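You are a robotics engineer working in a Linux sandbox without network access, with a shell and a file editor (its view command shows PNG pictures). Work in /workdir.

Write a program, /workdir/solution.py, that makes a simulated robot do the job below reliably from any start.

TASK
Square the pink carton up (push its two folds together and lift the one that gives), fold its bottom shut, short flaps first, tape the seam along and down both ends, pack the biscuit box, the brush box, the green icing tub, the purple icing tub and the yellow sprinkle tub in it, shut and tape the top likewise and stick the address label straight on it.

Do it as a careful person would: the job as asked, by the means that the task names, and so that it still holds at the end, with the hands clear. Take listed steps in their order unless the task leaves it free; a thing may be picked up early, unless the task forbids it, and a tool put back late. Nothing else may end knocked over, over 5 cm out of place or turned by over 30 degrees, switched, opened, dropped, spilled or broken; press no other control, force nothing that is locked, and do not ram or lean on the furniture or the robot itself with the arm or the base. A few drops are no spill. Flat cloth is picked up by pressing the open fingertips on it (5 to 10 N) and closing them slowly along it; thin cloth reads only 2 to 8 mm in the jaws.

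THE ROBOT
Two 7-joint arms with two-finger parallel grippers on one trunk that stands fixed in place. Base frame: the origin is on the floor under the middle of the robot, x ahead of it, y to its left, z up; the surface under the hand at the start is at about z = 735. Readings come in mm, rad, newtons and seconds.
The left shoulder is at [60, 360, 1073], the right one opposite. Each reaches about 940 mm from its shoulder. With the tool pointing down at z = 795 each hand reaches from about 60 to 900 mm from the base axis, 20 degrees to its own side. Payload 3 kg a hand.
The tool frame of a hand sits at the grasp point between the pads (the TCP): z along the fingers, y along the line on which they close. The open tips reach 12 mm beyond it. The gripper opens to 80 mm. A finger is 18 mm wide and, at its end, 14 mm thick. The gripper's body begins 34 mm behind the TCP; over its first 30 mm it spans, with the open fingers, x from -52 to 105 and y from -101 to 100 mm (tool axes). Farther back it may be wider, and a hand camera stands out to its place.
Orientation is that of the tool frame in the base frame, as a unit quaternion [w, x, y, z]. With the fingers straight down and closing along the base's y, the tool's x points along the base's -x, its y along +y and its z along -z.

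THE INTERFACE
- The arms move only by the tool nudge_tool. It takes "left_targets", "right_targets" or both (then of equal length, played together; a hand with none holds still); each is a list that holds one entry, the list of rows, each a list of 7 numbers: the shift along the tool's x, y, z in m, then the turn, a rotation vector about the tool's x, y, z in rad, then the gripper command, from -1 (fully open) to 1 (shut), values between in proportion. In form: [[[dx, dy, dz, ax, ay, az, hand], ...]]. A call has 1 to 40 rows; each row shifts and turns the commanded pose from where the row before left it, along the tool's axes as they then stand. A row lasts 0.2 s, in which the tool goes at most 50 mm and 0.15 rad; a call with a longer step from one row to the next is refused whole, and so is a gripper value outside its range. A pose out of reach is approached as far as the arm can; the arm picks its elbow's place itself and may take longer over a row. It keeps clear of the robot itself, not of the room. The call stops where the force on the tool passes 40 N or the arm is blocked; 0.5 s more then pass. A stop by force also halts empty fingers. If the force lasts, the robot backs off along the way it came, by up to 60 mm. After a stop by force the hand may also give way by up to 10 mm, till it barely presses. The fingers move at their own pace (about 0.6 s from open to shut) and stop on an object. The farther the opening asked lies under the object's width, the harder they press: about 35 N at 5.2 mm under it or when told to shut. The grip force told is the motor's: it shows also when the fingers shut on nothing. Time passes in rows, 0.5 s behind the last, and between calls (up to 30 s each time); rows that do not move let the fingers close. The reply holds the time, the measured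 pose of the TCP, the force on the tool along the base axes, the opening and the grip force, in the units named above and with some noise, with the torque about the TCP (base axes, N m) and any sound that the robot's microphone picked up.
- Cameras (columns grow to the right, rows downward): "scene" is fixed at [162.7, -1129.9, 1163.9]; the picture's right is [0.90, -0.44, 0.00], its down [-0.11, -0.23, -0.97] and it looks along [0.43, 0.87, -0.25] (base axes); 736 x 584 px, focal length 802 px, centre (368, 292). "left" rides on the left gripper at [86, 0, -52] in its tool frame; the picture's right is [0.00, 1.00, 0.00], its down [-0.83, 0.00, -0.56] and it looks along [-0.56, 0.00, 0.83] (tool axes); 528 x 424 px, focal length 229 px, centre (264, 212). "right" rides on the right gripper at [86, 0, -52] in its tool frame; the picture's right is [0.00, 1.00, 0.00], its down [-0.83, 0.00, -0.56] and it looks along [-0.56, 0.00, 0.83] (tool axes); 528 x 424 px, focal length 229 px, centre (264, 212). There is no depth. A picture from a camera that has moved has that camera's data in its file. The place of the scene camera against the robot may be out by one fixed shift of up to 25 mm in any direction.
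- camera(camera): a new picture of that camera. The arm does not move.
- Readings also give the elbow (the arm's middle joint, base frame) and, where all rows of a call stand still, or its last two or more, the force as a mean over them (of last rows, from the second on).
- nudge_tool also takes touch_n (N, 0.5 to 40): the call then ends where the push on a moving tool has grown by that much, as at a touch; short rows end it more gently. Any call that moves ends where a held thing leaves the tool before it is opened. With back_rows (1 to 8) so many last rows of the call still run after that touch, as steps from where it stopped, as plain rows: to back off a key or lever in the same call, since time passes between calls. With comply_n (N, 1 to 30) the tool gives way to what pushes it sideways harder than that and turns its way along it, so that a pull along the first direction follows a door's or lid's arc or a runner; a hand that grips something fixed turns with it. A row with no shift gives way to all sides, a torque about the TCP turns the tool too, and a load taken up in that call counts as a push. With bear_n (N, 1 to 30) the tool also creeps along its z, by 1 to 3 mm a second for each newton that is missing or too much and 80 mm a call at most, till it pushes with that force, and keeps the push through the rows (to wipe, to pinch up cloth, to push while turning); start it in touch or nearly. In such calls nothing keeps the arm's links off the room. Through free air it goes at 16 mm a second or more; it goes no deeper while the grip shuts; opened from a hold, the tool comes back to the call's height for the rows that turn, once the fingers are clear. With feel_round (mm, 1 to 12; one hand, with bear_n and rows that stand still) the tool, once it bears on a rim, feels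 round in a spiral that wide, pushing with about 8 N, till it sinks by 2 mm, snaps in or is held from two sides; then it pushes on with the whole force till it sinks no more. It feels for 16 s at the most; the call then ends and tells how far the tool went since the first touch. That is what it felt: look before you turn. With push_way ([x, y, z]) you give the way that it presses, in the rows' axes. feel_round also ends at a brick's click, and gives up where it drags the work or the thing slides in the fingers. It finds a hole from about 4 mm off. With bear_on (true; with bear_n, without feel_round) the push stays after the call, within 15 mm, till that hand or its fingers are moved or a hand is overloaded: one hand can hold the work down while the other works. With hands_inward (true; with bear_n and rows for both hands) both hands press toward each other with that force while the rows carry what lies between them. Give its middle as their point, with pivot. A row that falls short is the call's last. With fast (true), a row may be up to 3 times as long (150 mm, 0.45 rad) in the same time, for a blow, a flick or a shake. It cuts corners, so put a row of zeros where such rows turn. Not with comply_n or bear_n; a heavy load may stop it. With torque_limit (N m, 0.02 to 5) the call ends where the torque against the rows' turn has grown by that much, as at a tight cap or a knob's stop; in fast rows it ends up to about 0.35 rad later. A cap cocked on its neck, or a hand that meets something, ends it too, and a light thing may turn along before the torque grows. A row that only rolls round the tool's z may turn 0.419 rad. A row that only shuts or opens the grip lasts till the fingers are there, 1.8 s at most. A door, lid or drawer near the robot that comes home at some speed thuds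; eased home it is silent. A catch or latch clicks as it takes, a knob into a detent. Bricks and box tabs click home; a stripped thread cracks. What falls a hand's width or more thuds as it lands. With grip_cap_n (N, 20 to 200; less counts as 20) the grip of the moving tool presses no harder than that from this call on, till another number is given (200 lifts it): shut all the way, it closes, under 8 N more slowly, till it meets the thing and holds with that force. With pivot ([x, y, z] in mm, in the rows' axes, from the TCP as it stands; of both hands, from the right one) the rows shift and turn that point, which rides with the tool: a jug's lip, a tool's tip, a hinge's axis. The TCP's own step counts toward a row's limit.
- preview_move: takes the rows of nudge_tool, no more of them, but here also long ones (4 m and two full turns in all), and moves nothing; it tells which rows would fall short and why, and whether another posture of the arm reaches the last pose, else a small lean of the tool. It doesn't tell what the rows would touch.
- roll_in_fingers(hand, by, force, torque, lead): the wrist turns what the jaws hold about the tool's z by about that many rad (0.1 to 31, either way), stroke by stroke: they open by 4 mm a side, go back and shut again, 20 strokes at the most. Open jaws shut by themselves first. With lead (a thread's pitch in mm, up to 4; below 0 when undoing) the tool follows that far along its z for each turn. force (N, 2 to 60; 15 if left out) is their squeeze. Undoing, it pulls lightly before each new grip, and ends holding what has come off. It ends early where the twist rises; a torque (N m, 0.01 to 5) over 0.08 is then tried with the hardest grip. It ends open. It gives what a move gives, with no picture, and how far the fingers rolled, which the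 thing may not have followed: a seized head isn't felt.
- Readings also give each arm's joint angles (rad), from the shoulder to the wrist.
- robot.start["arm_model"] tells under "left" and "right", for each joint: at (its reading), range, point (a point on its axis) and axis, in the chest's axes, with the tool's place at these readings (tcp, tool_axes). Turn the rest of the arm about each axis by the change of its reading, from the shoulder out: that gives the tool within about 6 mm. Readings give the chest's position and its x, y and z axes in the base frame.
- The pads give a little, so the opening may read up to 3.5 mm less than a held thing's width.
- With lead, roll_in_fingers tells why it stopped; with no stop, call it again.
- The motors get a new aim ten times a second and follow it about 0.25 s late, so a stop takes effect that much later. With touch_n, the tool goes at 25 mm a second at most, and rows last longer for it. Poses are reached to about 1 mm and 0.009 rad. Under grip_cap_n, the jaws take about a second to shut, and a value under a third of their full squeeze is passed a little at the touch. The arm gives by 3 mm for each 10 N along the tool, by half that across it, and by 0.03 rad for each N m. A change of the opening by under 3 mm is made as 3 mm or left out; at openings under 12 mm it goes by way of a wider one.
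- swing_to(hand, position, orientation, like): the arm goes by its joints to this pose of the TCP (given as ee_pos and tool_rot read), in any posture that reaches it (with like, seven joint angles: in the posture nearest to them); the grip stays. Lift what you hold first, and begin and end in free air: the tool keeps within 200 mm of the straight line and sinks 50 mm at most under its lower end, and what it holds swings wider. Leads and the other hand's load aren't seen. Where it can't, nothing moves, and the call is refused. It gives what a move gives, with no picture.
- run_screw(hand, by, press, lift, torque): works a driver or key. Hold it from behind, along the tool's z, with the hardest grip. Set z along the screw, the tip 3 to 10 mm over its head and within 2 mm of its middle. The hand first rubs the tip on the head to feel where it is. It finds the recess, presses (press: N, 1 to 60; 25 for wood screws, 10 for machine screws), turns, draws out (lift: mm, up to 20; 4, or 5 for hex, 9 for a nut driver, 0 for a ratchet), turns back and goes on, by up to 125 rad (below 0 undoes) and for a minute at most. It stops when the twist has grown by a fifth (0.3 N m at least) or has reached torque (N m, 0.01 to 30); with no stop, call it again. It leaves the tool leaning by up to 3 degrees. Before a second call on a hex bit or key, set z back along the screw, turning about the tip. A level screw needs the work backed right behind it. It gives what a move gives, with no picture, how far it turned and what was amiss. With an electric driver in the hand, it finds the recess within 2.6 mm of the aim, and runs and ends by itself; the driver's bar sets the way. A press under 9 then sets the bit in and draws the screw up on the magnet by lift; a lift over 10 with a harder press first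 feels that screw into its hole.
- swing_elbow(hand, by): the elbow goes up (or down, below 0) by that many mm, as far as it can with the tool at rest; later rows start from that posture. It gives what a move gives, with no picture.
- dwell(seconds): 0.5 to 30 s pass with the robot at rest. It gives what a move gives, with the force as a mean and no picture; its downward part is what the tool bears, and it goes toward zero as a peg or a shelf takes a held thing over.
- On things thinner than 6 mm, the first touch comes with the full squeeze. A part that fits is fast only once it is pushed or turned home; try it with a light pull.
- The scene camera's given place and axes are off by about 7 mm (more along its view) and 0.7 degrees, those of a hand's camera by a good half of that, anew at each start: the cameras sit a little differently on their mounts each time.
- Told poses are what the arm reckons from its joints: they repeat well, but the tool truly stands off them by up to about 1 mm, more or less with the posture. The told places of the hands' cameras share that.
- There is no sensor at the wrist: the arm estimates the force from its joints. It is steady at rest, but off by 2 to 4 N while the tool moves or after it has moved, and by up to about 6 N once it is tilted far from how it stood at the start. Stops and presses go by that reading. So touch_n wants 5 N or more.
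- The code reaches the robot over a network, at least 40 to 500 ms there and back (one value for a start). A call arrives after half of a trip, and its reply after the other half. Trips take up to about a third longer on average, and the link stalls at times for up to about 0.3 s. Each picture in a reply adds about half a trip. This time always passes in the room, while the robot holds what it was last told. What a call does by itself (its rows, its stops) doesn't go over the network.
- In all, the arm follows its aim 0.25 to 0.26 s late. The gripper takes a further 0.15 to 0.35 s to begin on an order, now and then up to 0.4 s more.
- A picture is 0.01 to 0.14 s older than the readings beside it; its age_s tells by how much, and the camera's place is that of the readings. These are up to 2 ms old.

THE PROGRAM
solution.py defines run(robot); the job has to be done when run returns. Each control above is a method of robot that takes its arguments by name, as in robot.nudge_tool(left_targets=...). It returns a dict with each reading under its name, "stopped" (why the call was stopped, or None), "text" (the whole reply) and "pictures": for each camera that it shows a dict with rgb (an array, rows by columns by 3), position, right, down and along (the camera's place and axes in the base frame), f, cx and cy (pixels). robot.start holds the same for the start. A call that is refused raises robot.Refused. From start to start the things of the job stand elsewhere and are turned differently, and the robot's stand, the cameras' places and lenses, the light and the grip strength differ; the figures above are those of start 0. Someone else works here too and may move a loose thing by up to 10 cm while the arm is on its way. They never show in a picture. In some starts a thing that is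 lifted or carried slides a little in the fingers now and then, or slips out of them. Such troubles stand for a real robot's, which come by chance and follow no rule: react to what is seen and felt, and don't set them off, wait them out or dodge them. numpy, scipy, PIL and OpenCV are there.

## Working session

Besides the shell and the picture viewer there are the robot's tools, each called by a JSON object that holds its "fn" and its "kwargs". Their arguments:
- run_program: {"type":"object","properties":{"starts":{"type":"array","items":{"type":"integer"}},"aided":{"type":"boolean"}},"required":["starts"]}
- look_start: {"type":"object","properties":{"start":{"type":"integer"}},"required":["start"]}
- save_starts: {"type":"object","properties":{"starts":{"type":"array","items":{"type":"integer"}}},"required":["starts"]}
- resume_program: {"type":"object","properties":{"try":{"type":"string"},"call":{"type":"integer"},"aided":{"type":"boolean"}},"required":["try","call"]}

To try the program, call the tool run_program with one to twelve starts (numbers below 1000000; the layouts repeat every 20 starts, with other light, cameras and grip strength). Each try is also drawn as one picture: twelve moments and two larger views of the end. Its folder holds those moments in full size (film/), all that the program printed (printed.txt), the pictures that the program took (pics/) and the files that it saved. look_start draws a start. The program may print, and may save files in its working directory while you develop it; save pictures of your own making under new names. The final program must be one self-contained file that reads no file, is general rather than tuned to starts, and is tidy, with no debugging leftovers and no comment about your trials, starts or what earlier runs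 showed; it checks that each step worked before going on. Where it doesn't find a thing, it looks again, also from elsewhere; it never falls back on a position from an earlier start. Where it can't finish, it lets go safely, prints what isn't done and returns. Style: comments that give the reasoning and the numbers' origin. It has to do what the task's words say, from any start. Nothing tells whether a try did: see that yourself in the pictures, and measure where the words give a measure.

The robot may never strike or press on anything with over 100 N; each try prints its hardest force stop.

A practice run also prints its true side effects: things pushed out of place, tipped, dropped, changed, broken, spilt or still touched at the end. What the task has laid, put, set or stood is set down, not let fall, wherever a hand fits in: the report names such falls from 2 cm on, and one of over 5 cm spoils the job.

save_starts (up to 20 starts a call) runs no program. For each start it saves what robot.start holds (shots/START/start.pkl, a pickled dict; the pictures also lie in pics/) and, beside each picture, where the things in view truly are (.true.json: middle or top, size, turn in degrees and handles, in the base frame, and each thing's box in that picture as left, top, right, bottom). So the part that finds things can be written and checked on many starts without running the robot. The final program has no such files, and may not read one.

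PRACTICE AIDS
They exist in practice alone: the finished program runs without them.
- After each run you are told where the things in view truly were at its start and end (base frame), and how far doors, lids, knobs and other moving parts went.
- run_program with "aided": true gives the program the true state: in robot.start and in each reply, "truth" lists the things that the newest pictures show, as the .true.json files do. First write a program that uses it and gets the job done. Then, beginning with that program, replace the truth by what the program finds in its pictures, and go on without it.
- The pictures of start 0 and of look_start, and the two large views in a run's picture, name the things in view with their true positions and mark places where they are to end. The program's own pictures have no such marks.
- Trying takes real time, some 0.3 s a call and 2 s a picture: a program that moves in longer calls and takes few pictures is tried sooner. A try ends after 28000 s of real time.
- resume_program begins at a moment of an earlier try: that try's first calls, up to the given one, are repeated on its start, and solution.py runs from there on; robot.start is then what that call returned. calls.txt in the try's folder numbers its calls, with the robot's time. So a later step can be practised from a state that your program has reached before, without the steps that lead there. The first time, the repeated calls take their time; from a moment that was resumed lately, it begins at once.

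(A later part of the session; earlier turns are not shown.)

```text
truly, at the start (base frame, mm): pink carton middle [400.0, 35.0, 737.0], turned -95.0 degrees; biscuit box middle [680.0, 30.0, 752.0], turned -112.0 degrees; pink carton inside top [356.0, 39.0, 813.0], turned -95.0 degrees; brush box middle [573.0, -107.0, 745.0], turned 69.0 degrees; green icing tub middle [527.0, -233.0, 753.0], turned -3.0 degrees; purple icing tub middle [413.0, 226.0, 753.0], turned -148.0 degrees; yellow sprinkle tub middle [327.0, 216.0, 753.0], turned -175.0 degrees; address label middle [560.0, 237.0, 810.0], turned -67.0 degrees; label feeder middle [584.0, 248.0, 772.0], turned -67.0 degrees; carton leaflet middle [808.0, -269.0, 868.0], turned -80.0 degrees; pink carton back top flap middle [475.0, -122.0, 746.0], turned to 0.0 degrees (shut 90.0, open 0.0); pink carton right top flap middle [468.0, -152.0, 739.0], turned to -0.0 degrees (shut 90.0, open 0.0); red tape gun middle [474.0, -389.0, 764.0], turned 11.0 degrees; pink carton back wall middle [387.0, -114.0, 746.0], turned to 178.0 degrees (shut 90.0, open 0.0); pink carton right wall middle [384.0, -145.0, 739.0], turned to 2.0 degrees (shut 90.0, open 0.0); pink carton left top flap middle [487.0, 57.0, 743.0], turned to 0.0 degrees (shut 90.0, open 0.0)
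truly, at the end (base frame, mm): pink carton middle [531.0, -74.0, 787.0], turned -93.0 degrees; address label middle [491.0, -67.0, 840.0], turned 177.0 degrees; pink carton right top flap middle [450.0, -141.0, 830.0], turned to 95.7 degrees (shut 90.0, open 0.0); pink carton right wall middle [448.0, -178.0, 787.0], turned to 88.2 degrees (shut 90.0, open 0.0); pink carton front top flap middle [493.0, -72.0, 838.0], turned to 90.4 degrees (shut 90.0, open 0.0); pink carton back top flap middle [416.0, -72.0, 838.0], turned to 90.1 degrees (shut 90.0, open 0.0); label feeder middle [584.0, 248.0, 772.0], turned -67.0 degrees; red tape gun middle [476.0, -393.0, 764.0], turned 11.0 degrees; pink carton left top flap middle [460.0, -3.0, 833.0], turned to 92.3 degrees (shut 90.0, open 0.0); pink carton back wall middle [378.0, -70.0, 787.0], turned to 91.8 degrees (shut 90.0, open 0.0); pink carton left wall middle [461.0, 35.0, 787.0], turned to 88.2 degrees (shut 90.0, open 0.0)
truly, parts that move: pink carton back top flap turns from 90 (shut) to 0 (open) degrees: 0 at the start, -127.1 to 90.5 on the way, 90.1 at the end; pink carton right top flap turns from 90 (shut) to 0 (open) degrees: -0 at the start, -123.5 to 159 on the way, 95.7 at the end; pink carton back wall turns from 90 (shut) to 0 (open) degrees: 178 at the start, 45 to 178 on the way, 91.8 at the end; pink carton right wall turns from 90 (shut) to 0 (open) degrees: 2 at the start, 2 to 135 on the way, 88.2 at the end; pink carton left top flap turns from 90 (shut) to 0 (open) degrees: 0 at the start, -124.2 to 153.3 on the way, 92.3 at the end; pink carton front top flap turns from 90 (shut) to 0 (open) degrees: 0 at the start, -123 to 90.4 on the way, 90.4 at the end; pink carton left wall turns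 from 90 (shut) to 0 (open) degrees: 2 at the start, 2 to 135 on the way, 88.2 at the end; pink carton left bottom flap turns from 90 (shut) to 0 (open) degrees: 0 at the start, 0 to 151.3 on the way, 89.7 at the end
The carton is packed, taped and labelled.

start 307: the program ran to its end; ended at 1173 s after 591 calls; force stops 0; side effects: none; picture: runs/085_start307/film.png
truly, at the start (base frame, mm): pink carton middle [511.0, -37.0, 737.0], turned -99.0 degrees; biscuit box middle [737.0, 85.0, 752.0], turned -171.0 degrees; pink carton inside top [467.0, -30.0, 813.0], turned -99.0 degrees; brush box middle [689.0, -72.0, 745.0], turned -107.0 degrees; green icing tub middle [684.0, -264.0, 753.0], turned -84.0 degrees; purple icing tub middle [487.0, 361.0, 753.0], turned 73.0 degrees; yellow sprinkle tub middle [449.0, 212.0, 753.0], turned 30.0 degrees; address label middle [636.0, 270.0, 810.0], turned -117.0 degrees; label feeder middle [659.0, 258.0, 772.0], turned -117.0 degrees; carton leaflet middle [851.0, -211.0, 868.0], turned -92.0 degrees; pink carton back top flap middle [575.0, -199.0, 746.0], turned to 0.0 degrees (shut 90.0, open 0.0); pink carton right top flap middle [566.0, -228.0, 739.0], turned to -0.0 degrees (shut 90.0, open 0.0); pink carton back wall middle [487.0, -185.0, 746.0], turned to 178.0 degrees (shut 90.0, open 0.0); pink carton front top flap middle [599.0, -51.0, 737.0], turned to 0.0 degrees (shut 90.0, open 0.0); pink carton left top flap middle [600.0, -21.0, 743.0], turned to 0.0 degrees (shut 90.0, open 0.0); pink carton right wall middle [482.0, -215.0, 739.0], turned to 2.0 degrees (shut 90.0, open 0.0)
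truly, at the end (base frame, mm): pink carton middle [560.0, -52.0, 787.0], turned -90.0 degrees; address label middle [520.0, -47.0, 840.0], turned -179.0 degrees; pink carton right top flap middle [482.0, -122.0, 832.0], turned to 93.8 degrees (shut 90.0, open 0.0); pink carton right wall middle [483.0, -160.0, 787.0], turned to 88.7 degrees (shut 90.0, open 0.0); pink carton back top flap middle [444.0, -55.0, 838.0], turned to 90.0 degrees (shut 90.0, open 0.0); red tape gun middle [531.0, -379.0, 764.0], turned 3.0 degrees; pink carton front top flap middle [521.0, -52.0, 838.0], turned to 90.5 degrees (shut 90.0, open 0.0); label feeder middle [659.0, 258.0, 772.0], turned -117.0 degrees; pink carton left top flap middle [483.0, 15.0, 831.0], turned to 95.3 degrees (shut 90.0, open 0.0); pink carton left wall middle [482.0, 53.0, 787.0], turned to 88.7 degrees (shut 90.0, open 0.0); pink carton back wall middle [406.0, -55.0, 787.0], turned to 91.3 degrees (shut 90.0, open 0.0)
truly, parts that move: pink carton back top flap turns from 90 (shut) to 0 (open) degrees: 0 at the start, -124.4 to 90.5 on the way, 90 at the end; pink carton right top flap turns from 90 (shut) to 0 (open) degrees: -0 at the start, -124.9 to 155.6 on the way, 93.8 at the end; pink carton back wall turns from 90 (shut) to 0 (open) degrees: 178 at the start, 45 to 178 on the way, 91.3 at the end; pink carton front top flap turns from 90 (shut) to 0 (open) degrees: 0 at the start, -120.3 to 90.5 on the way, 90.5 at the end; pink carton left top flap turns from 90 (shut) to 0 (open) degrees: 0 at the start, -123.5 to 158.1 on the way, 95.3 at the end; pink carton right wall turns from 90 (shut) to 0 (open) degrees: 2 at the start, 2 to 135 on the way, 88.7 at the end; pink carton right bottom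 flap turns from 90 (shut) to 0 (open) degrees: -0 at the start, -0 to 152.3 on the way, 89.7 at the end; pink carton back bottom flap turns from 90 (shut) to 0 (open) degrees: 0 at the start, -99.8 to 90.4 on the way, 90 at the end
While packing the green icing tub: the green icing tub is not seen.
The carton is packed, taped and labelled.

start 308: the program ran to its end; ended at 1187 s after 611 calls; force stops 1, the hardest at 40 N; side effects: none; picture: runs/085_start308/film.png
truly, at the start (base frame, mm): pink carton middle [482.0, 47.0, 737.0], turned -64.0 degrees; biscuit box middle [813.0, 81.0, 752.0], turned 113.0 degrees; pink carton inside top [441.0, 27.0, 813.0], turned -64.0 degrees; brush box middle [711.0, 24.0, 745.0], turned -96.0 degrees; green icing tub middle [657.0, -261.0, 753.0], turned -125.0 degrees; purple icing tub middle [635.0, 215.0, 753.0], turned 71.0 degrees; yellow sprinkle tub middle [439.0, 226.0, 753.0], turned 100.0 degrees; address label middle [726.0, 233.0, 810.0], turned -98.0 degrees; carton leaflet middle [882.0, -215.0, 868.0], turned -94.0 degrees; pink carton right wall middle [560.0, -116.0, 739.0], turned to 2.0 degrees (shut 90.0, open 0.0); pink carton right top flap middle [636.0, -79.0, 739.0], turned to -0.0 degrees (shut 90.0, open 0.0); label feeder middle [752.0, 229.0, 772.0], turned -98.0 degrees; red tape gun middle [562.0, -398.0, 764.0], turned 9.0 degrees; pink carton back wall middle [547.0, -89.0, 746.0], turned to 178.0 degrees (shut 90.0, open 0.0); pink carton back top flap middle [627.0, -50.0, 746.0], turned to 0.0 degrees (shut 90.0, open 0.0); pink carton right bottom flap middle [483.0, -152.0, 739.0], turned to -0.0 degrees (shut 90.0, open 0.0)
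truly, at the end (base frame, mm): pink carton middle [586.0, -56.0, 787.0], turned -92.0 degrees; address label middle [543.0, -51.0, 840.0], turned 178.0 degrees; pink carton right top flap middle [506.0, -124.0, 831.0], turned to 94.1 degrees (shut 90.0, open 0.0); pink carton right wall middle [505.0, -162.0, 787.0], turned to 88.4 degrees (shut 90.0, open 0.0); pink carton back top flap middle [470.0, -56.0, 838.0], turned to 90.0 degrees (shut 90.0, open 0.0); pink carton front top flap middle [547.0, -55.0, 838.0], turned to 90.4 degrees (shut 90.0, open 0.0); red tape gun middle [570.0, -398.0, 764.0], turned 8.0 degrees; pink carton left top flap middle [512.0, 14.0, 831.0], turned to 94.2 degrees (shut 90.0, open 0.0); pink carton left wall middle [512.0, 52.0, 787.0], turned to 88.4 degrees (shut 90.0, open 0.0); pink carton back wall middle [432.0, -55.0, 787.0], turned to 91.6 degrees (shut 90.0, open 0.0)
truly, parts that move: pink carton right wall turns from 90 (shut) to 0 (open) degrees: 2 at the start, 2 to 135 on the way, 88.4 at the end; pink carton right top flap turns from 90 (shut) to 0 (open) degrees: -0 at the start, -122.5 to 156.1 on the way, 94.1 at the end; pink carton back wall turns from 90 (shut) to 0 (open) degrees: 178 at the start, 45 to 178 on the way, 91.6 at the end; pink carton back top flap turns from 90 (shut) to 0 (open) degrees: 0 at the start, -124.9 to 90.5 on the way, 90 at the end; pink carton right bottom flap turns from 90 (shut) to 0 (open) degrees: -0 at the start, -0.1 to 152.5 on the way, 89.7 at the end; pink carton back bottom flap turns from 90 (shut) to 0 (open) degrees: 0 at the start, -100.3 to 90.4 on the way, 90 at the end; pink carton left top flap turns from 90 (shut) to 0 (open) degrees: 0 at the start, -124.3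 to 156.3 on the way, 94.2 at the end; pink carton left wall turns from 90 (shut) to 0 (open) degrees: 2 at the start, 2 to 135 on the way, 88.4 at the end
While squaring the carton up: stopped in row 25 (left hand): the force on the tool passed its limit at 40 N (the readings are from after the stop); the commanded pose is now the measured one.
While packing the purple icing tub: the purple icing tub has been moved.
The carton is packed, taped and labelled.

start 309: the program ran to its end; ended at 1013 s after 601 calls; force stops 0; side effects: none; picture: runs/085_start309/film.png
truly, at the start (base frame, mm): pink carton middle [492.0, -10.0, 737.0], turned -101.0 degrees; biscuit box middle [481.0, 167.0, 752.0], turned 172.0 degrees; pink carton inside top [448.0, -1.0, 813.0], turned -101.0 degrees; brush box middle [648.0, -118.0, 745.0], turned -92.0 degrees; green icing tub middle [659.0, -236.0, 753.0], turned -72.0 degrees; purple icing tub middle [345.0, 348.0, 753.0], turned 124.0 degrees; yellow sprinkle tub middle [465.0, 302.0, 753.0], turned -63.0 degrees; address label middle [590.0, 283.0, 810.0], turned -53.0 degrees; pink carton back wall middle [463.0, -157.0, 746.0], turned to 178.0 degrees (shut 90.0, open 0.0); pink carton right wall middle [457.0, -187.0, 739.0], turned to 2.0 degrees (shut 90.0, open 0.0); pink carton back top flap middle [550.0, -174.0, 746.0], turned to 0.0 degrees (shut 90.0, open 0.0); pink carton right top flap middle [541.0, -203.0, 739.0], turned to -0.0 degrees (shut 90.0, open 0.0); pink carton back bottom flap middle [376.0, -140.0, 746.0], turned to 0.0 degrees (shut 90.0, open 0.0); pink carton right bottom flap middle [374.0, -170.0, 739.0], turned to -0.0 degrees (shut 90.0, open 0.0); red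 tape gun middle [489.0, -399.0, 764.0], turned 10.0 degrees; pink carton front top flap middle [579.0, -27.0, 737.0], turned to 0.0 degrees (shut 90.0, open 0.0)
truly, at the end (base frame, mm): pink carton middle [518.0, -36.0, 787.0], turned -94.0 degrees; address label middle [476.0, -30.0, 840.0], turned 176.0 degrees; pink carton right top flap middle [435.0, -102.0, 832.0], turned to 93.8 degrees (shut 90.0, open 0.0); pink carton right wall middle [433.0, -140.0, 787.0], turned to 87.7 degrees (shut 90.0, open 0.0); label feeder middle [611.0, 299.0, 772.0], turned -53.0 degrees; red tape gun middle [492.0, -406.0, 764.0], turned 11.0 degrees; pink carton front top flap middle [480.0, -33.0, 838.0], turned to 90.4 degrees (shut 90.0, open 0.0); pink carton left top flap middle [448.0, 35.0, 831.0], turned to 94.6 degrees (shut 90.0, open 0.0); pink carton back top flap middle [403.0, -33.0, 838.0], turned to 90.1 degrees (shut 90.0, open 0.0); pink carton left wall middle [449.0, 73.0, 787.0], turned to 87.7 degrees (shut 90.0, open 0.0)
truly, parts that move: pink carton back wall turns from 90 (shut) to 0 (open) degrees: 178 at the start, 45 to 178 on the way, 92.3 at the end; pink carton right wall turns from 90 (shut) to 0 (open) degrees: 2 at the start, 2 to 135 on the way, 87.7 at the end; pink carton back top flap turns from 90 (shut) to 0 (open) degrees: 0 at the start, -126 to 90.5 on the way, 90.1 at the end; pink carton right top flap turns from 90 (shut) to 0 (open) degrees: -0 at the start, -124.6 to 156 on the way, 93.8 at the end; pink carton back bottom flap turns from 90 (shut) to 0 (open) degrees: 0 at the start, -101 to 90.4 on the way, 90 at the end; pink carton right bottom flap turns from 90 (shut) to 0 (open) degrees: -0 at the start, -0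 to 153.5 on the way, 89.7 at the end; pink carton front top flap turns from 90 (shut) to 0 (open) degrees: 0 at the start, -122.2 to 90.4 on the way, 90.4 at the end; pink carton left bottom flap turns from 90 (shut) to 0 (open) degrees: 0 at the start, 0 to 151.7 on the way, 89.7 at the end
The carton is packed, taped and labelled.

start 310: the program ran to its end; ended at 1020 s after 615 calls; force stops 0; side effects: none; picture: runs/085_start310/film.png
truly, at the start (base frame, mm): pink carton middle [496.0, 6.0, 737.0], turned -77.0 degrees; biscuit box middle [721.0, 78.0, 752.0], turned 157.0 degrees; pink carton inside top [452.0, -4.0, 813.0], turned -77.0 degrees; brush box middle [739.0, -79.0, 745.0], turned -86.0 degrees; green icing tub middle [715.0, -246.0, 753.0], turned -58.0 degrees; purple icing tub middle [461.0, 201.0, 753.0], turned -175.0 degrees; yellow sprinkle tub middle [556.0, 318.0, 753.0], turned 103.0 degrees; address label middle [662.0, 272.0, 810.0], turned -82.0 degrees; pink carton right top flap middle [620.0, -149.0, 739.0], turned to -0.0 degrees (shut 90.0, open 0.0); pink carton back top flap middle [617.0, -119.0, 746.0], turned to 0.0 degrees (shut 90.0, open 0.0); carton leaflet middle [888.0, -248.0, 868.0], turned -91.0 degrees; pink carton right wall middle [537.0, -169.0, 739.0], turned to 2.0 degrees (shut 90.0, open 0.0); pink carton back wall middle [530.0, -140.0, 746.0], turned to 178.0 degrees (shut 90.0, open 0.0); red tape gun middle [584.0, -369.0, 764.0], turned 4.0 degrees; pink carton right bottom flap middle [455.0, -188.0, 739.0], turned to -0.0 degrees (shut 90.0, open 0.0); pink carton back bottom flap middle [444.0, -160.0, 746.0], turned to 0.0 degrees (shut 90.0, open 0.0)
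truly, at the end (base frame, mm): pink carton middle [589.0, -28.0, 787.0], turned -92.0 degrees; address label middle [547.0, -27.0, 840.0], turned 178.0 degrees; pink carton right top flap middle [508.0, -96.0, 831.0], turned to 94.7 degrees (shut 90.0, open 0.0); pink carton right wall middle [508.0, -135.0, 787.0], turned to 88.2 degrees (shut 90.0, open 0.0); pink carton left top flap middle [515.0, 41.0, 832.0], turned to 93.6 degrees (shut 90.0, open 0.0); red tape gun middle [589.0, -369.0, 764.0], turned 4.0 degrees; pink carton back top flap middle [473.0, -29.0, 838.0], turned to 90.2 degrees (shut 90.0, open 0.0); pink carton front top flap middle [550.0, -27.0, 838.0], turned to 90.4 degrees (shut 90.0, open 0.0); pink carton left wall middle [515.0, 79.0, 787.0], turned to 88.2 degrees (shut 90.0, open 0.0); label feeder middle [688.0, 276.0, 772.0], turned -82.0 degrees; pink carton back wall middle [435.0, -27.0, 787.0], turned to 91.8 degrees (shut 90.0, open 0.0)
truly, parts that move: pink carton right top flap turns from 90 (shut) to 0 (open) degrees: -0 at the start, -124.7 to 157.4 on the way, 94.7 at the end; pink carton back top flap turns from 90 (shut) to 0 (open) degrees: 0 at the start, -124.6 to 90.5 on the way, 90.2 at the end; pink carton right wall turns from 90 (shut) to 0 (open) degrees: 2 at the start, 2 to 135 on the way, 88.2 at the end; pink carton back wall turns from 90 (shut) to 0 (open) degrees: 178 at the start, 45 to 178 on the way, 91.8 at the end; pink carton right bottom flap turns from 90 (shut) to 0 (open) degrees: -0 at the start, -0 to 152.6 on the way, 89.7 at the end; pink carton back bottom flap turns from 90 (shut) to 0 (open) degrees: 0 at the start, -99.4 to 90.4 on the way, 90 at the end; pink carton left wall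 turns from 90 (shut) to 0 (open) degrees: 2 at the start, 2 to 135 on the way, 88.2 at the end; pink carton left top flap turns from 90 (shut) to 0 (open) degrees: 0 at the start, -124.7 to 155.6 on the way, 93.6 at the end
While packing the green icing tub: the green icing tub is not seen.
While packing the green icing tub: the green icing tub has slipped out of the hand.
While packing the purple icing tub: the purple icing tub has slipped out of the hand.
The carton is packed, taped and labelled.

start 311: the program ran to its end; ended at 368 s after 224 calls; force stops 0; side effects: parcel gun on the floor; picture: runs/085_start311/film.png
truly, at the start (base frame, mm): pink carton middle [644.0, 20.0, 737.0], turned -98.0 degrees; biscuit box middle [847.0, 70.0, 752.0], turned -22.0 degrees; pink carton inside top [600.0, 26.0, 813.0], turned -98.0 degrees; brush box middle [799.0, -85.0, 745.0], turned -105.0 degrees; green icing tub middle [801.0, -210.0, 753.0], turned -62.0 degrees; purple icing tub middle [530.0, 242.0, 753.0], turned 12.0 degrees; yellow sprinkle tub middle [503.0, 333.0, 753.0], turned 116.0 degrees; address label middle [695.0, 291.0, 810.0], turned -97.0 degrees; pink carton back bottom flap middle [534.0, -116.0, 746.0], turned to 0.0 degrees (shut 90.0, open 0.0); pink carton right bottom flap middle [534.0, -146.0, 739.0], turned to -0.0 degrees (shut 90.0, open 0.0); pink carton back wall middle [622.0, -129.0, 746.0], turned to 178.0 degrees (shut 90.0, open 0.0); pink carton right wall middle [618.0, -159.0, 739.0], turned to 2.0 degrees (shut 90.0, open 0.0); label feeder middle [721.0, 287.0, 772.0], turned -97.0 degrees; pink carton right top flap middle [702.0, -171.0, 739.0], turned to -0.0 degrees (shut 90.0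, open 0.0); pink carton back top flap middle [710.0, -142.0, 746.0], turned to 0.0 degrees (shut 90.0, open 0.0); pink carton front bottom flap middle [556.0, 33.0, 737.0], turned to 0.0 degrees (shut 90.0, open 0.0)
truly, at the end (base frame, mm): pink carton middle [604.0, -217.0, 737.0], turned -91.0 degrees; biscuit box middle [847.0, 70.0, 752.0], turned -22.0 degrees; pink carton inside top [559.0, -216.0, 813.0], turned -91.0 degrees; brush box middle [799.0, -85.0, 745.0], turned -105.0 degrees; green icing tub middle [801.0, -210.0, 753.0], turned -62.0 degrees; purple icing tub middle [530.0, 242.0, 753.0], turned 12.0 degrees; yellow sprinkle tub middle [503.0, 333.0, 753.0], turned 116.0 degrees; address label middle [695.0, 291.0, 810.0], turned -97.0 degrees; pink carton back bottom flap middle [512.0, -365.0, 746.0], turned to 0.0 degrees (shut 90.0, open 0.0); pink carton right bottom flap middle [515.0, -395.0, 739.0], turned to -0.0 degrees (shut 90.0, open 0.0); pink carton front bottom flap middle [515.0, -215.0, 737.0], turned to 0.1 degrees (shut 90.0, open 0.0); pink carton left bottom flap middle [519.0, -185.0, 743.0], turned to 0.0 degrees (shut 90.0, open 0.0); pink carton back wall middle [601.0, -367.0, 746.0], turned to 178.0 degrees (shut 90.0, open 0.0); pink carton right wall middle [600.0, -397.0, 739.0], turned to 2.0 degrees (shut 90.0, open 0.0); pink carton left wall middle [604.0, -187.0, 743.0], turned to 2.0 degrees (shut 90.0, open 0.0); label feeder middle [721.0, 287.0, 772.0], turned -97.0 degrees
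truly, parts that move: pink carton back bottom flap turns from 90 (shut) to 0 (open) degrees: 0 at the start, 0 to 0 on the way, 0 at the end; pink carton right bottom flap turns from 90 (shut) to 0 (open) degrees: -0 at the start, -0 to -0 on the way, -0 at the end; pink carton back wall turns from 90 (shut) to 0 (open) degrees: 178 at the start, 178 to 178 on the way, 178 at the end; pink carton right wall turns from 90 (shut) to 0 (open) degrees: 2 at the start, 2 to 2 on the way, 2 at the end; pink carton right top flap turns from 90 (shut) to 0 (open) degrees: -0 at the start, -0 to -0 on the way, -0 at the end; pink carton back top flap turns from 90 (shut) to 0 (open) degrees: 0 at the start, 0 to 0 on the way, 0 at the end; pink carton front bottom flap turns from 90 (shut) to 0 (open) degrees: 0 at the start, 0 to 0.1 on the way, 0.1 at the end; pink carton left bottom flap turns from 90 (shut) to 0 (open) degrees: 0 at the start, 0 to 0 on the way, 0 at the end
While squaring the carton up: the carton does not stay square.
While squaring the carton up: the carton does not stay square.
While squaring the carton up: the carton does not stay square.
While squaring the carton up: the carton does not stay square.
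While squaring the carton up: the carton does not stay square.
While squaring the carton up: no posture reaches the place.
Not done: squaring the carton up, standing it bottom up, folding the bottom shut, taping the bottom, turning the carton over, opening its top out, packing the green icing tub, packing the purple icing tub, packing the yellow sprinkle tub, packing the biscuit box, packing the brush box, folding the top shut, taping the top, sticking the label on.
```

View /workdir/runs/085_start311/film.png

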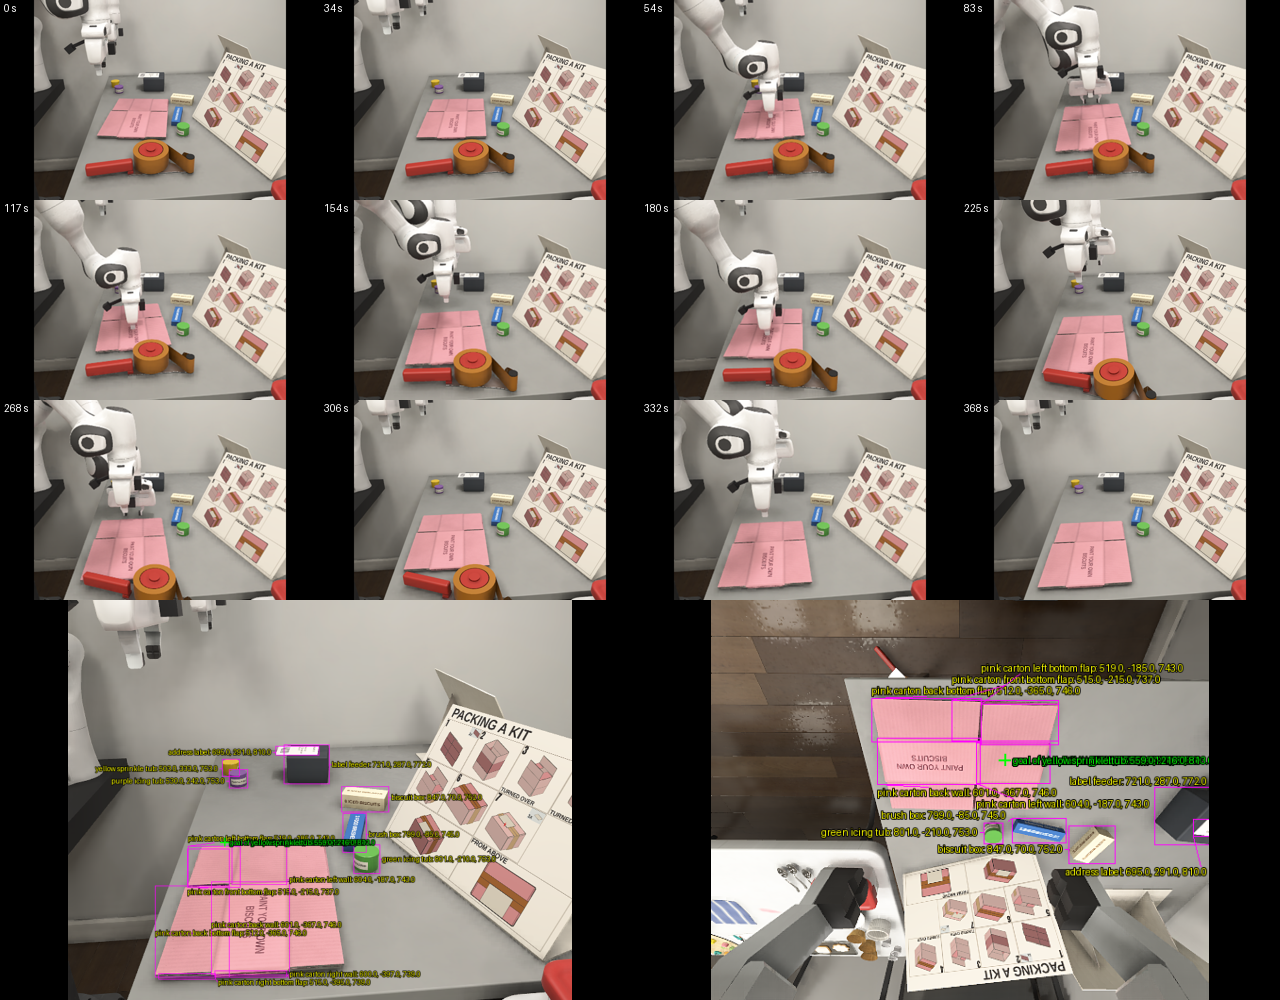

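```bash
cd /workdir; cat src/e_stand.py; cat src/k_main.py
```

```text
# ---------------------------------------------------------------- squaring the carton up

BENT = 134                       # the wall creases spring back by some 44 degrees, so they go that far past square


def square_ways(tube):
    """Both hands' poses that open the lying tube and bend it past square, by stages.

    The left fingers stop the left fold. The pad of the right hand's outer finger sits in the right fold and
    leads it on its arc. From square on, its press holds the tube on the table, and the left hand makes way.
    """
    u, start = tube.u, tube.theta
    hand = rot(tube.v, 4) @ frame(-Z, -tube.v)             # 4 degrees keep the inner finger just off the top wall

    def place(theta, along, up):
        # The tube slides right as it opens, so that it stays within the room that it took when flat.
        return tube.fold + (along + min(140 * (cosd(start) - cosd(theta)), 80 * cosd(start))) * u + up * Z

    def stop(theta, gap):
        # From 57 degrees on the wall meets the back of the hand, 39 mm ahead of the fingers and 64 mm above the fold.
        along = min(-CARD * sind(theta), (64 * cosd(theta) - CARD) / sind(theta) - 39)
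        return tip_pose(place(theta, along - gap, 2.7), leaning(-u, 3), -1)

    def lead(theta, gap, press):
        # Only a push on the upper layer opens the flat carton, so the fingertip begins 1.5 mm above the hinge.
        up = CARD + 0.5 + WIDTH * sind(theta) + np.interp(theta, (20, 45), (1.5, 0)) - press
        return place(theta, LENGTH + WIDTH * cosd(theta) + gap, up) - hand @ vec(0, -40, TIP), hand

    def squeezed(theta):
        # The arms give about 1 mm for each newton of squeeze between them, and 1 mm for 3 N of press.
        overlap = np.interp(theta, (6, 25, 45), (9, 7, 4))
        return stop(theta, -overlap), lead(theta, -overlap, np.interp(theta, (45, 85), (0, 5)))

    rising = np.r_[start + np.arange(0, 6, 2), np.linspace(start + 8, 93, 12)] if start < 80 else [start, max(start, 93)]
    over = np.linspace(rising[-1], BENT, 7)
    held, aside = lead(rising[-1], -2, 5), shifted(stop(87, 60), 200 * Z)
    stages = {'down': [[shifted(pose, rise * Z) for pose in (stop(start, 10), lead(start, 9, 0))] for rise in (170, 50, 0)],
              'raise': [squeezed(a) for a in rising],
              'leave': [(shifted(stop(rising[-1], 12), 60 * Z), held), (aside, held)],
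              'bend': [(aside, lead(a, -1, np.interp(a, (100, BENT), (5, 1.5)))) for a in over],
              'ease': [(aside, lead(a, 0, 1.5)) for a in (*over[-2:0:-1], 91)],
              'away': [(aside, lead(91, 0, -8)), (aside, lead(91, 10, -90))]}
    return {name: paired(moments) for name, moments in stages.items()}


def outline(corners):
    """Small balls along the sides of a polygon."""
    return np.array([[*(p + (q - p) * k), 3] for p, q in zip(corners, np.roll(corners, 1, 0)) for k in np.arange(0, 1, 0.05)])


def room_for(b, flat):
    """The least gap that the squaring hands, and the flat carton itself, leave to the things about."""
    stages = square_ways(flat)
    hands = np.vstack([hand_balls([stages['down'][hand][-1], *stages['raise'][hand][::3]], opening)
                       for hand, opening in zip(HANDS, (50, 80))])
    card = outline([flat.fold + 10 * Z + i * flat.u + j * flat.v for i, j in ((0, 126), (0, -126), (360, -126), (360, 126))])
    return min(gap_to_blocks(hands, b.clutter()), gap_to_blocks(card, b.clutter()) + 8)


def make_room(b, flat):
    """Slides the flat carton a little under two fingertips where the hands would not fit beside its folds; tells if it did."""
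    def moved(dx, dy, turn):
        x, y, _ = flat.fold + 180 * flat.u + vec(dx, dy, 0) - 180 * rot(Z, turn) @ flat.u
        return Tube(x, y, flat.yaw + turn, flat.theta)

    if flat.theta > 8 or room_for(b, flat) > 6:
        return False
    moves = [vec(dx, dy, turn) for dx in (0, -20, -35, -50) for dy in range(-45, 46, 15) for turn in (0, -6, 6, -12, 12)]
    goal = moved(*max(moves, key=lambda m: min(room_for(b, moved(*m)), 12) - np.linalg.norm(m * vec(1, 1, 2)) / 15))
    if room_for(b, goal) < room_for(b, flat) + 3:
        return False
    start, end = ((tube.fold + 180 * tube.u + (6 + TIP) * Z, frame(-Z, -tube.v)) for tube in (flat, goal))
    hand = 'left' if start[0][1] > 0 else 'right'
    b.ready({hand: [shifted(start, 200 * Z), start, end]}, 80)
    b.drag(hand, start, end)
    b.tube = goal
    b.home()
    see_carton(b)
    return True


def open_tube(b):
    for _ in range(3):                                     # the fingertips may slip on the card
        if not make_room(b, b.tube):
            break
    b.jaws('left', 50, still=0)
    b.jaws('right', 80, still=0)
    b.ready(joined(square_ways(b.tube)))
    for stage in (1, 2):
        before, tube = b.tube, see_carton(b)
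        if np.linalg.norm(tube.fold - before.fold) > 20:
            raise Trouble('the carton has been moved')
        stages = square_ways(tube)
        if b.go(part(stages['down'], 1, stage + 1), **({'step': 5, 'touch_n': 10} if stage == 2 else {})):
            raise Trouble('a hand meets something beside the carton')
    b.tube = Tube(*(tube.fold + 80 * cosd(tube.theta) * tube.u)[:2], tube.yaw, 89)
    for name, step in (('raise', 6), ('leave', 30), ('bend', 8), ('ease', 10), ('away', 30)):
        b.go(stages[name], step=step, still=3)
        if name == 'bend':
            b.dwell(4)                                     # a crease takes its set only with time


def square_up(b):
    if b.tube.theta < 83 or b.tube.theta > 95:
        open_tube(b)
    if not 83 <= see_carton(b).theta <= 95:
        raise Trouble('the carton does not stay square')


# ---------------------------------------------------------------- the job

STEPS = (('finding the things', survey), ('squaring the carton up', square_up), ('standing it bottom up', upend),
         ('folding the bottom shut', shut), ('taping the bottom', seal), ('turning the carton over', turn_over),
         ('opening its top out', open_out), *((f'packing the {name}', partial(pack, name=name)) for name in GOODS),
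         ('folding the top shut', shut_top), ('taping the top', seal), ('sticking the label on', stick_label))
TRIES = 6                        # each step looks at how things stand and does only what is still missing


def give_up(b):
    """Sets down what is still held, where it was taken, and rests the hands."""
    for hand, (name, _, grip) in list(b.held.items()):
        if name == 'tape gun':
            put_gun_back(b)
        else:
            b.ready({hand: [shifted(grip, 200 * Z), grip]})
            b.move(hand, shifted(grip, 30 * Z), step=20)
            b.move(hand, grip, step=5, touch_n=7)
            b.let_go(hand, min(b.get(hand, 'grip_width') + 16, 80))
            b.shift(hand, 200 * Z, step=20)
    b.home()


def carry_out(b, words, step):
    for tried in range(TRIES):
        try:
            if tried and step is not survey and not b.held:
                survey(b)
            step(b)
            return True
        except Trouble as trouble:
            print(f'While {words}: {trouble}.')
            b.withdraw()
    return False


def run(robot):
    b = Bot(robot)
    for k, (words, step) in enumerate(STEPS):
        if not carry_out(b, words, step):
            print('Not done: ' + ', '.join(words for words, _ in STEPS[k:]) + '.')
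            try:
                give_up(b)
            except Trouble as trouble:
                print(f'While clearing the hands: {trouble}.')
            return
    print('The carton is packed, taped and labelled.')
```

```bash
cd /workdir; head -90 runs/085_start311/calls.txt | cut -c1-220; ls runs/085_start311 runs/085_start311/pics | head -40
```

```text
1 1.5 s swing_to
2 3.7 s swing_to
3 3.8 s camera
4 4.0 s camera
5 4.2 s camera
6 6.6 s swing_to
7 9.7 s swing_to
8 9.9 s camera
9 10.1 s camera
10 13.4 s swing_to
11 16.6 s swing_to
12 16.8 s camera
13 17.0 s camera
14 21.0 s swing_to
15 22.8 s nudge_tool
16 24.6 s nudge_tool
17 27.2 s nudge_tool
18 29.6 s nudge_tool
19 32.1 s swing_to
20 34.2 s swing_to
21 34.4 s camera
22 34.6 s camera
23 34.8 s camera
24 35.1 s camera
25 35.4 s camera
26 35.6 s camera
27 38.5 s swing_to
28 40.2 s nudge_tool
29 41.9 s nudge_tool
30 43.9 s nudge_tool
31 45.6 s nudge_tool
32 47.7 s swing_to
33 47.9 s camera
34 48.1 s camera
35 48.3 s camera
36 48.6 s camera
37 48.8 s camera
38 49.0 s camera
39 51.9 s swing_to
40 53.7 s nudge_tool
41 55.4 s nudge_tool
42 57.4 s nudge_tool
43 59.1 s nudge_tool
44 61.2 s swing_to
45 61.4 s camera
46 61.6 s camera
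47 61.8 s camera
48 63.2 s nudge_tool
49 64.0 s nudge_tool
50 66.8 s swing_to
51 68.9 s swing_to
52 69.1 s camera
53 69.3 s camera
54 69.5 s camera
55 71.2 s nudge_tool
56 71.3 s camera
57 71.5 s camera
58 71.7 s camera
59 74.7 s nudge_tool
60 83.4 s nudge_tool
61 85.4 s nudge_tool
62 88.3 s nudge_tool
63 93.3 s nudge_tool
64 97.9 s dwell
65 101.8 s nudge_tool
66 103.8 s nudge_tool
67 103.9 s camera
68 104.1 s camera
69 104.3 s camera
70 108.0 s swing_to
71 109.9 s swing_to
72 110.0 s camera
73 110.2 s camera
74 110.4 s camera
75 113.7 s swing_to
76 115.3 s nudge_tool
77 117.1 s nudge_tool
78 119.1 s nudge_tool
79 120.7 s nudge_tool
80 122.7 s swing_to
81 122.8 s camera
82 123.0 s camera
83 123.2 s camera
84 124.3 s nudge_tool
85 125.1 s nudge_tool
86 127.8 s swing_to
87 129.6 s swing_to
88 129.8 s camera
89 130.0 s camera
90 130.2 s camera
runs/085_start311:
calls.txt
film
film.png
pics
printed.txt
solution.py

runs/085_start311/pics:
000_left.json
000_left.png
000_right.json
000_right.png
000_scene.json
000_scene.png
003_scene.json
003_scene.png
004_left.json
004_left.png
005_right.json
005_right.png
009_left.json
009_left.png
010_right.json
010_right.png
014_left.json
014_left.png
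015_right.json
015_right.png
025_scene.json
025_scene.png
026_left.json
026_left.png
027_right.json
027_right.png
028_scene.json
028_scene.png
029_left.json
029_left.png
030_right.json
```

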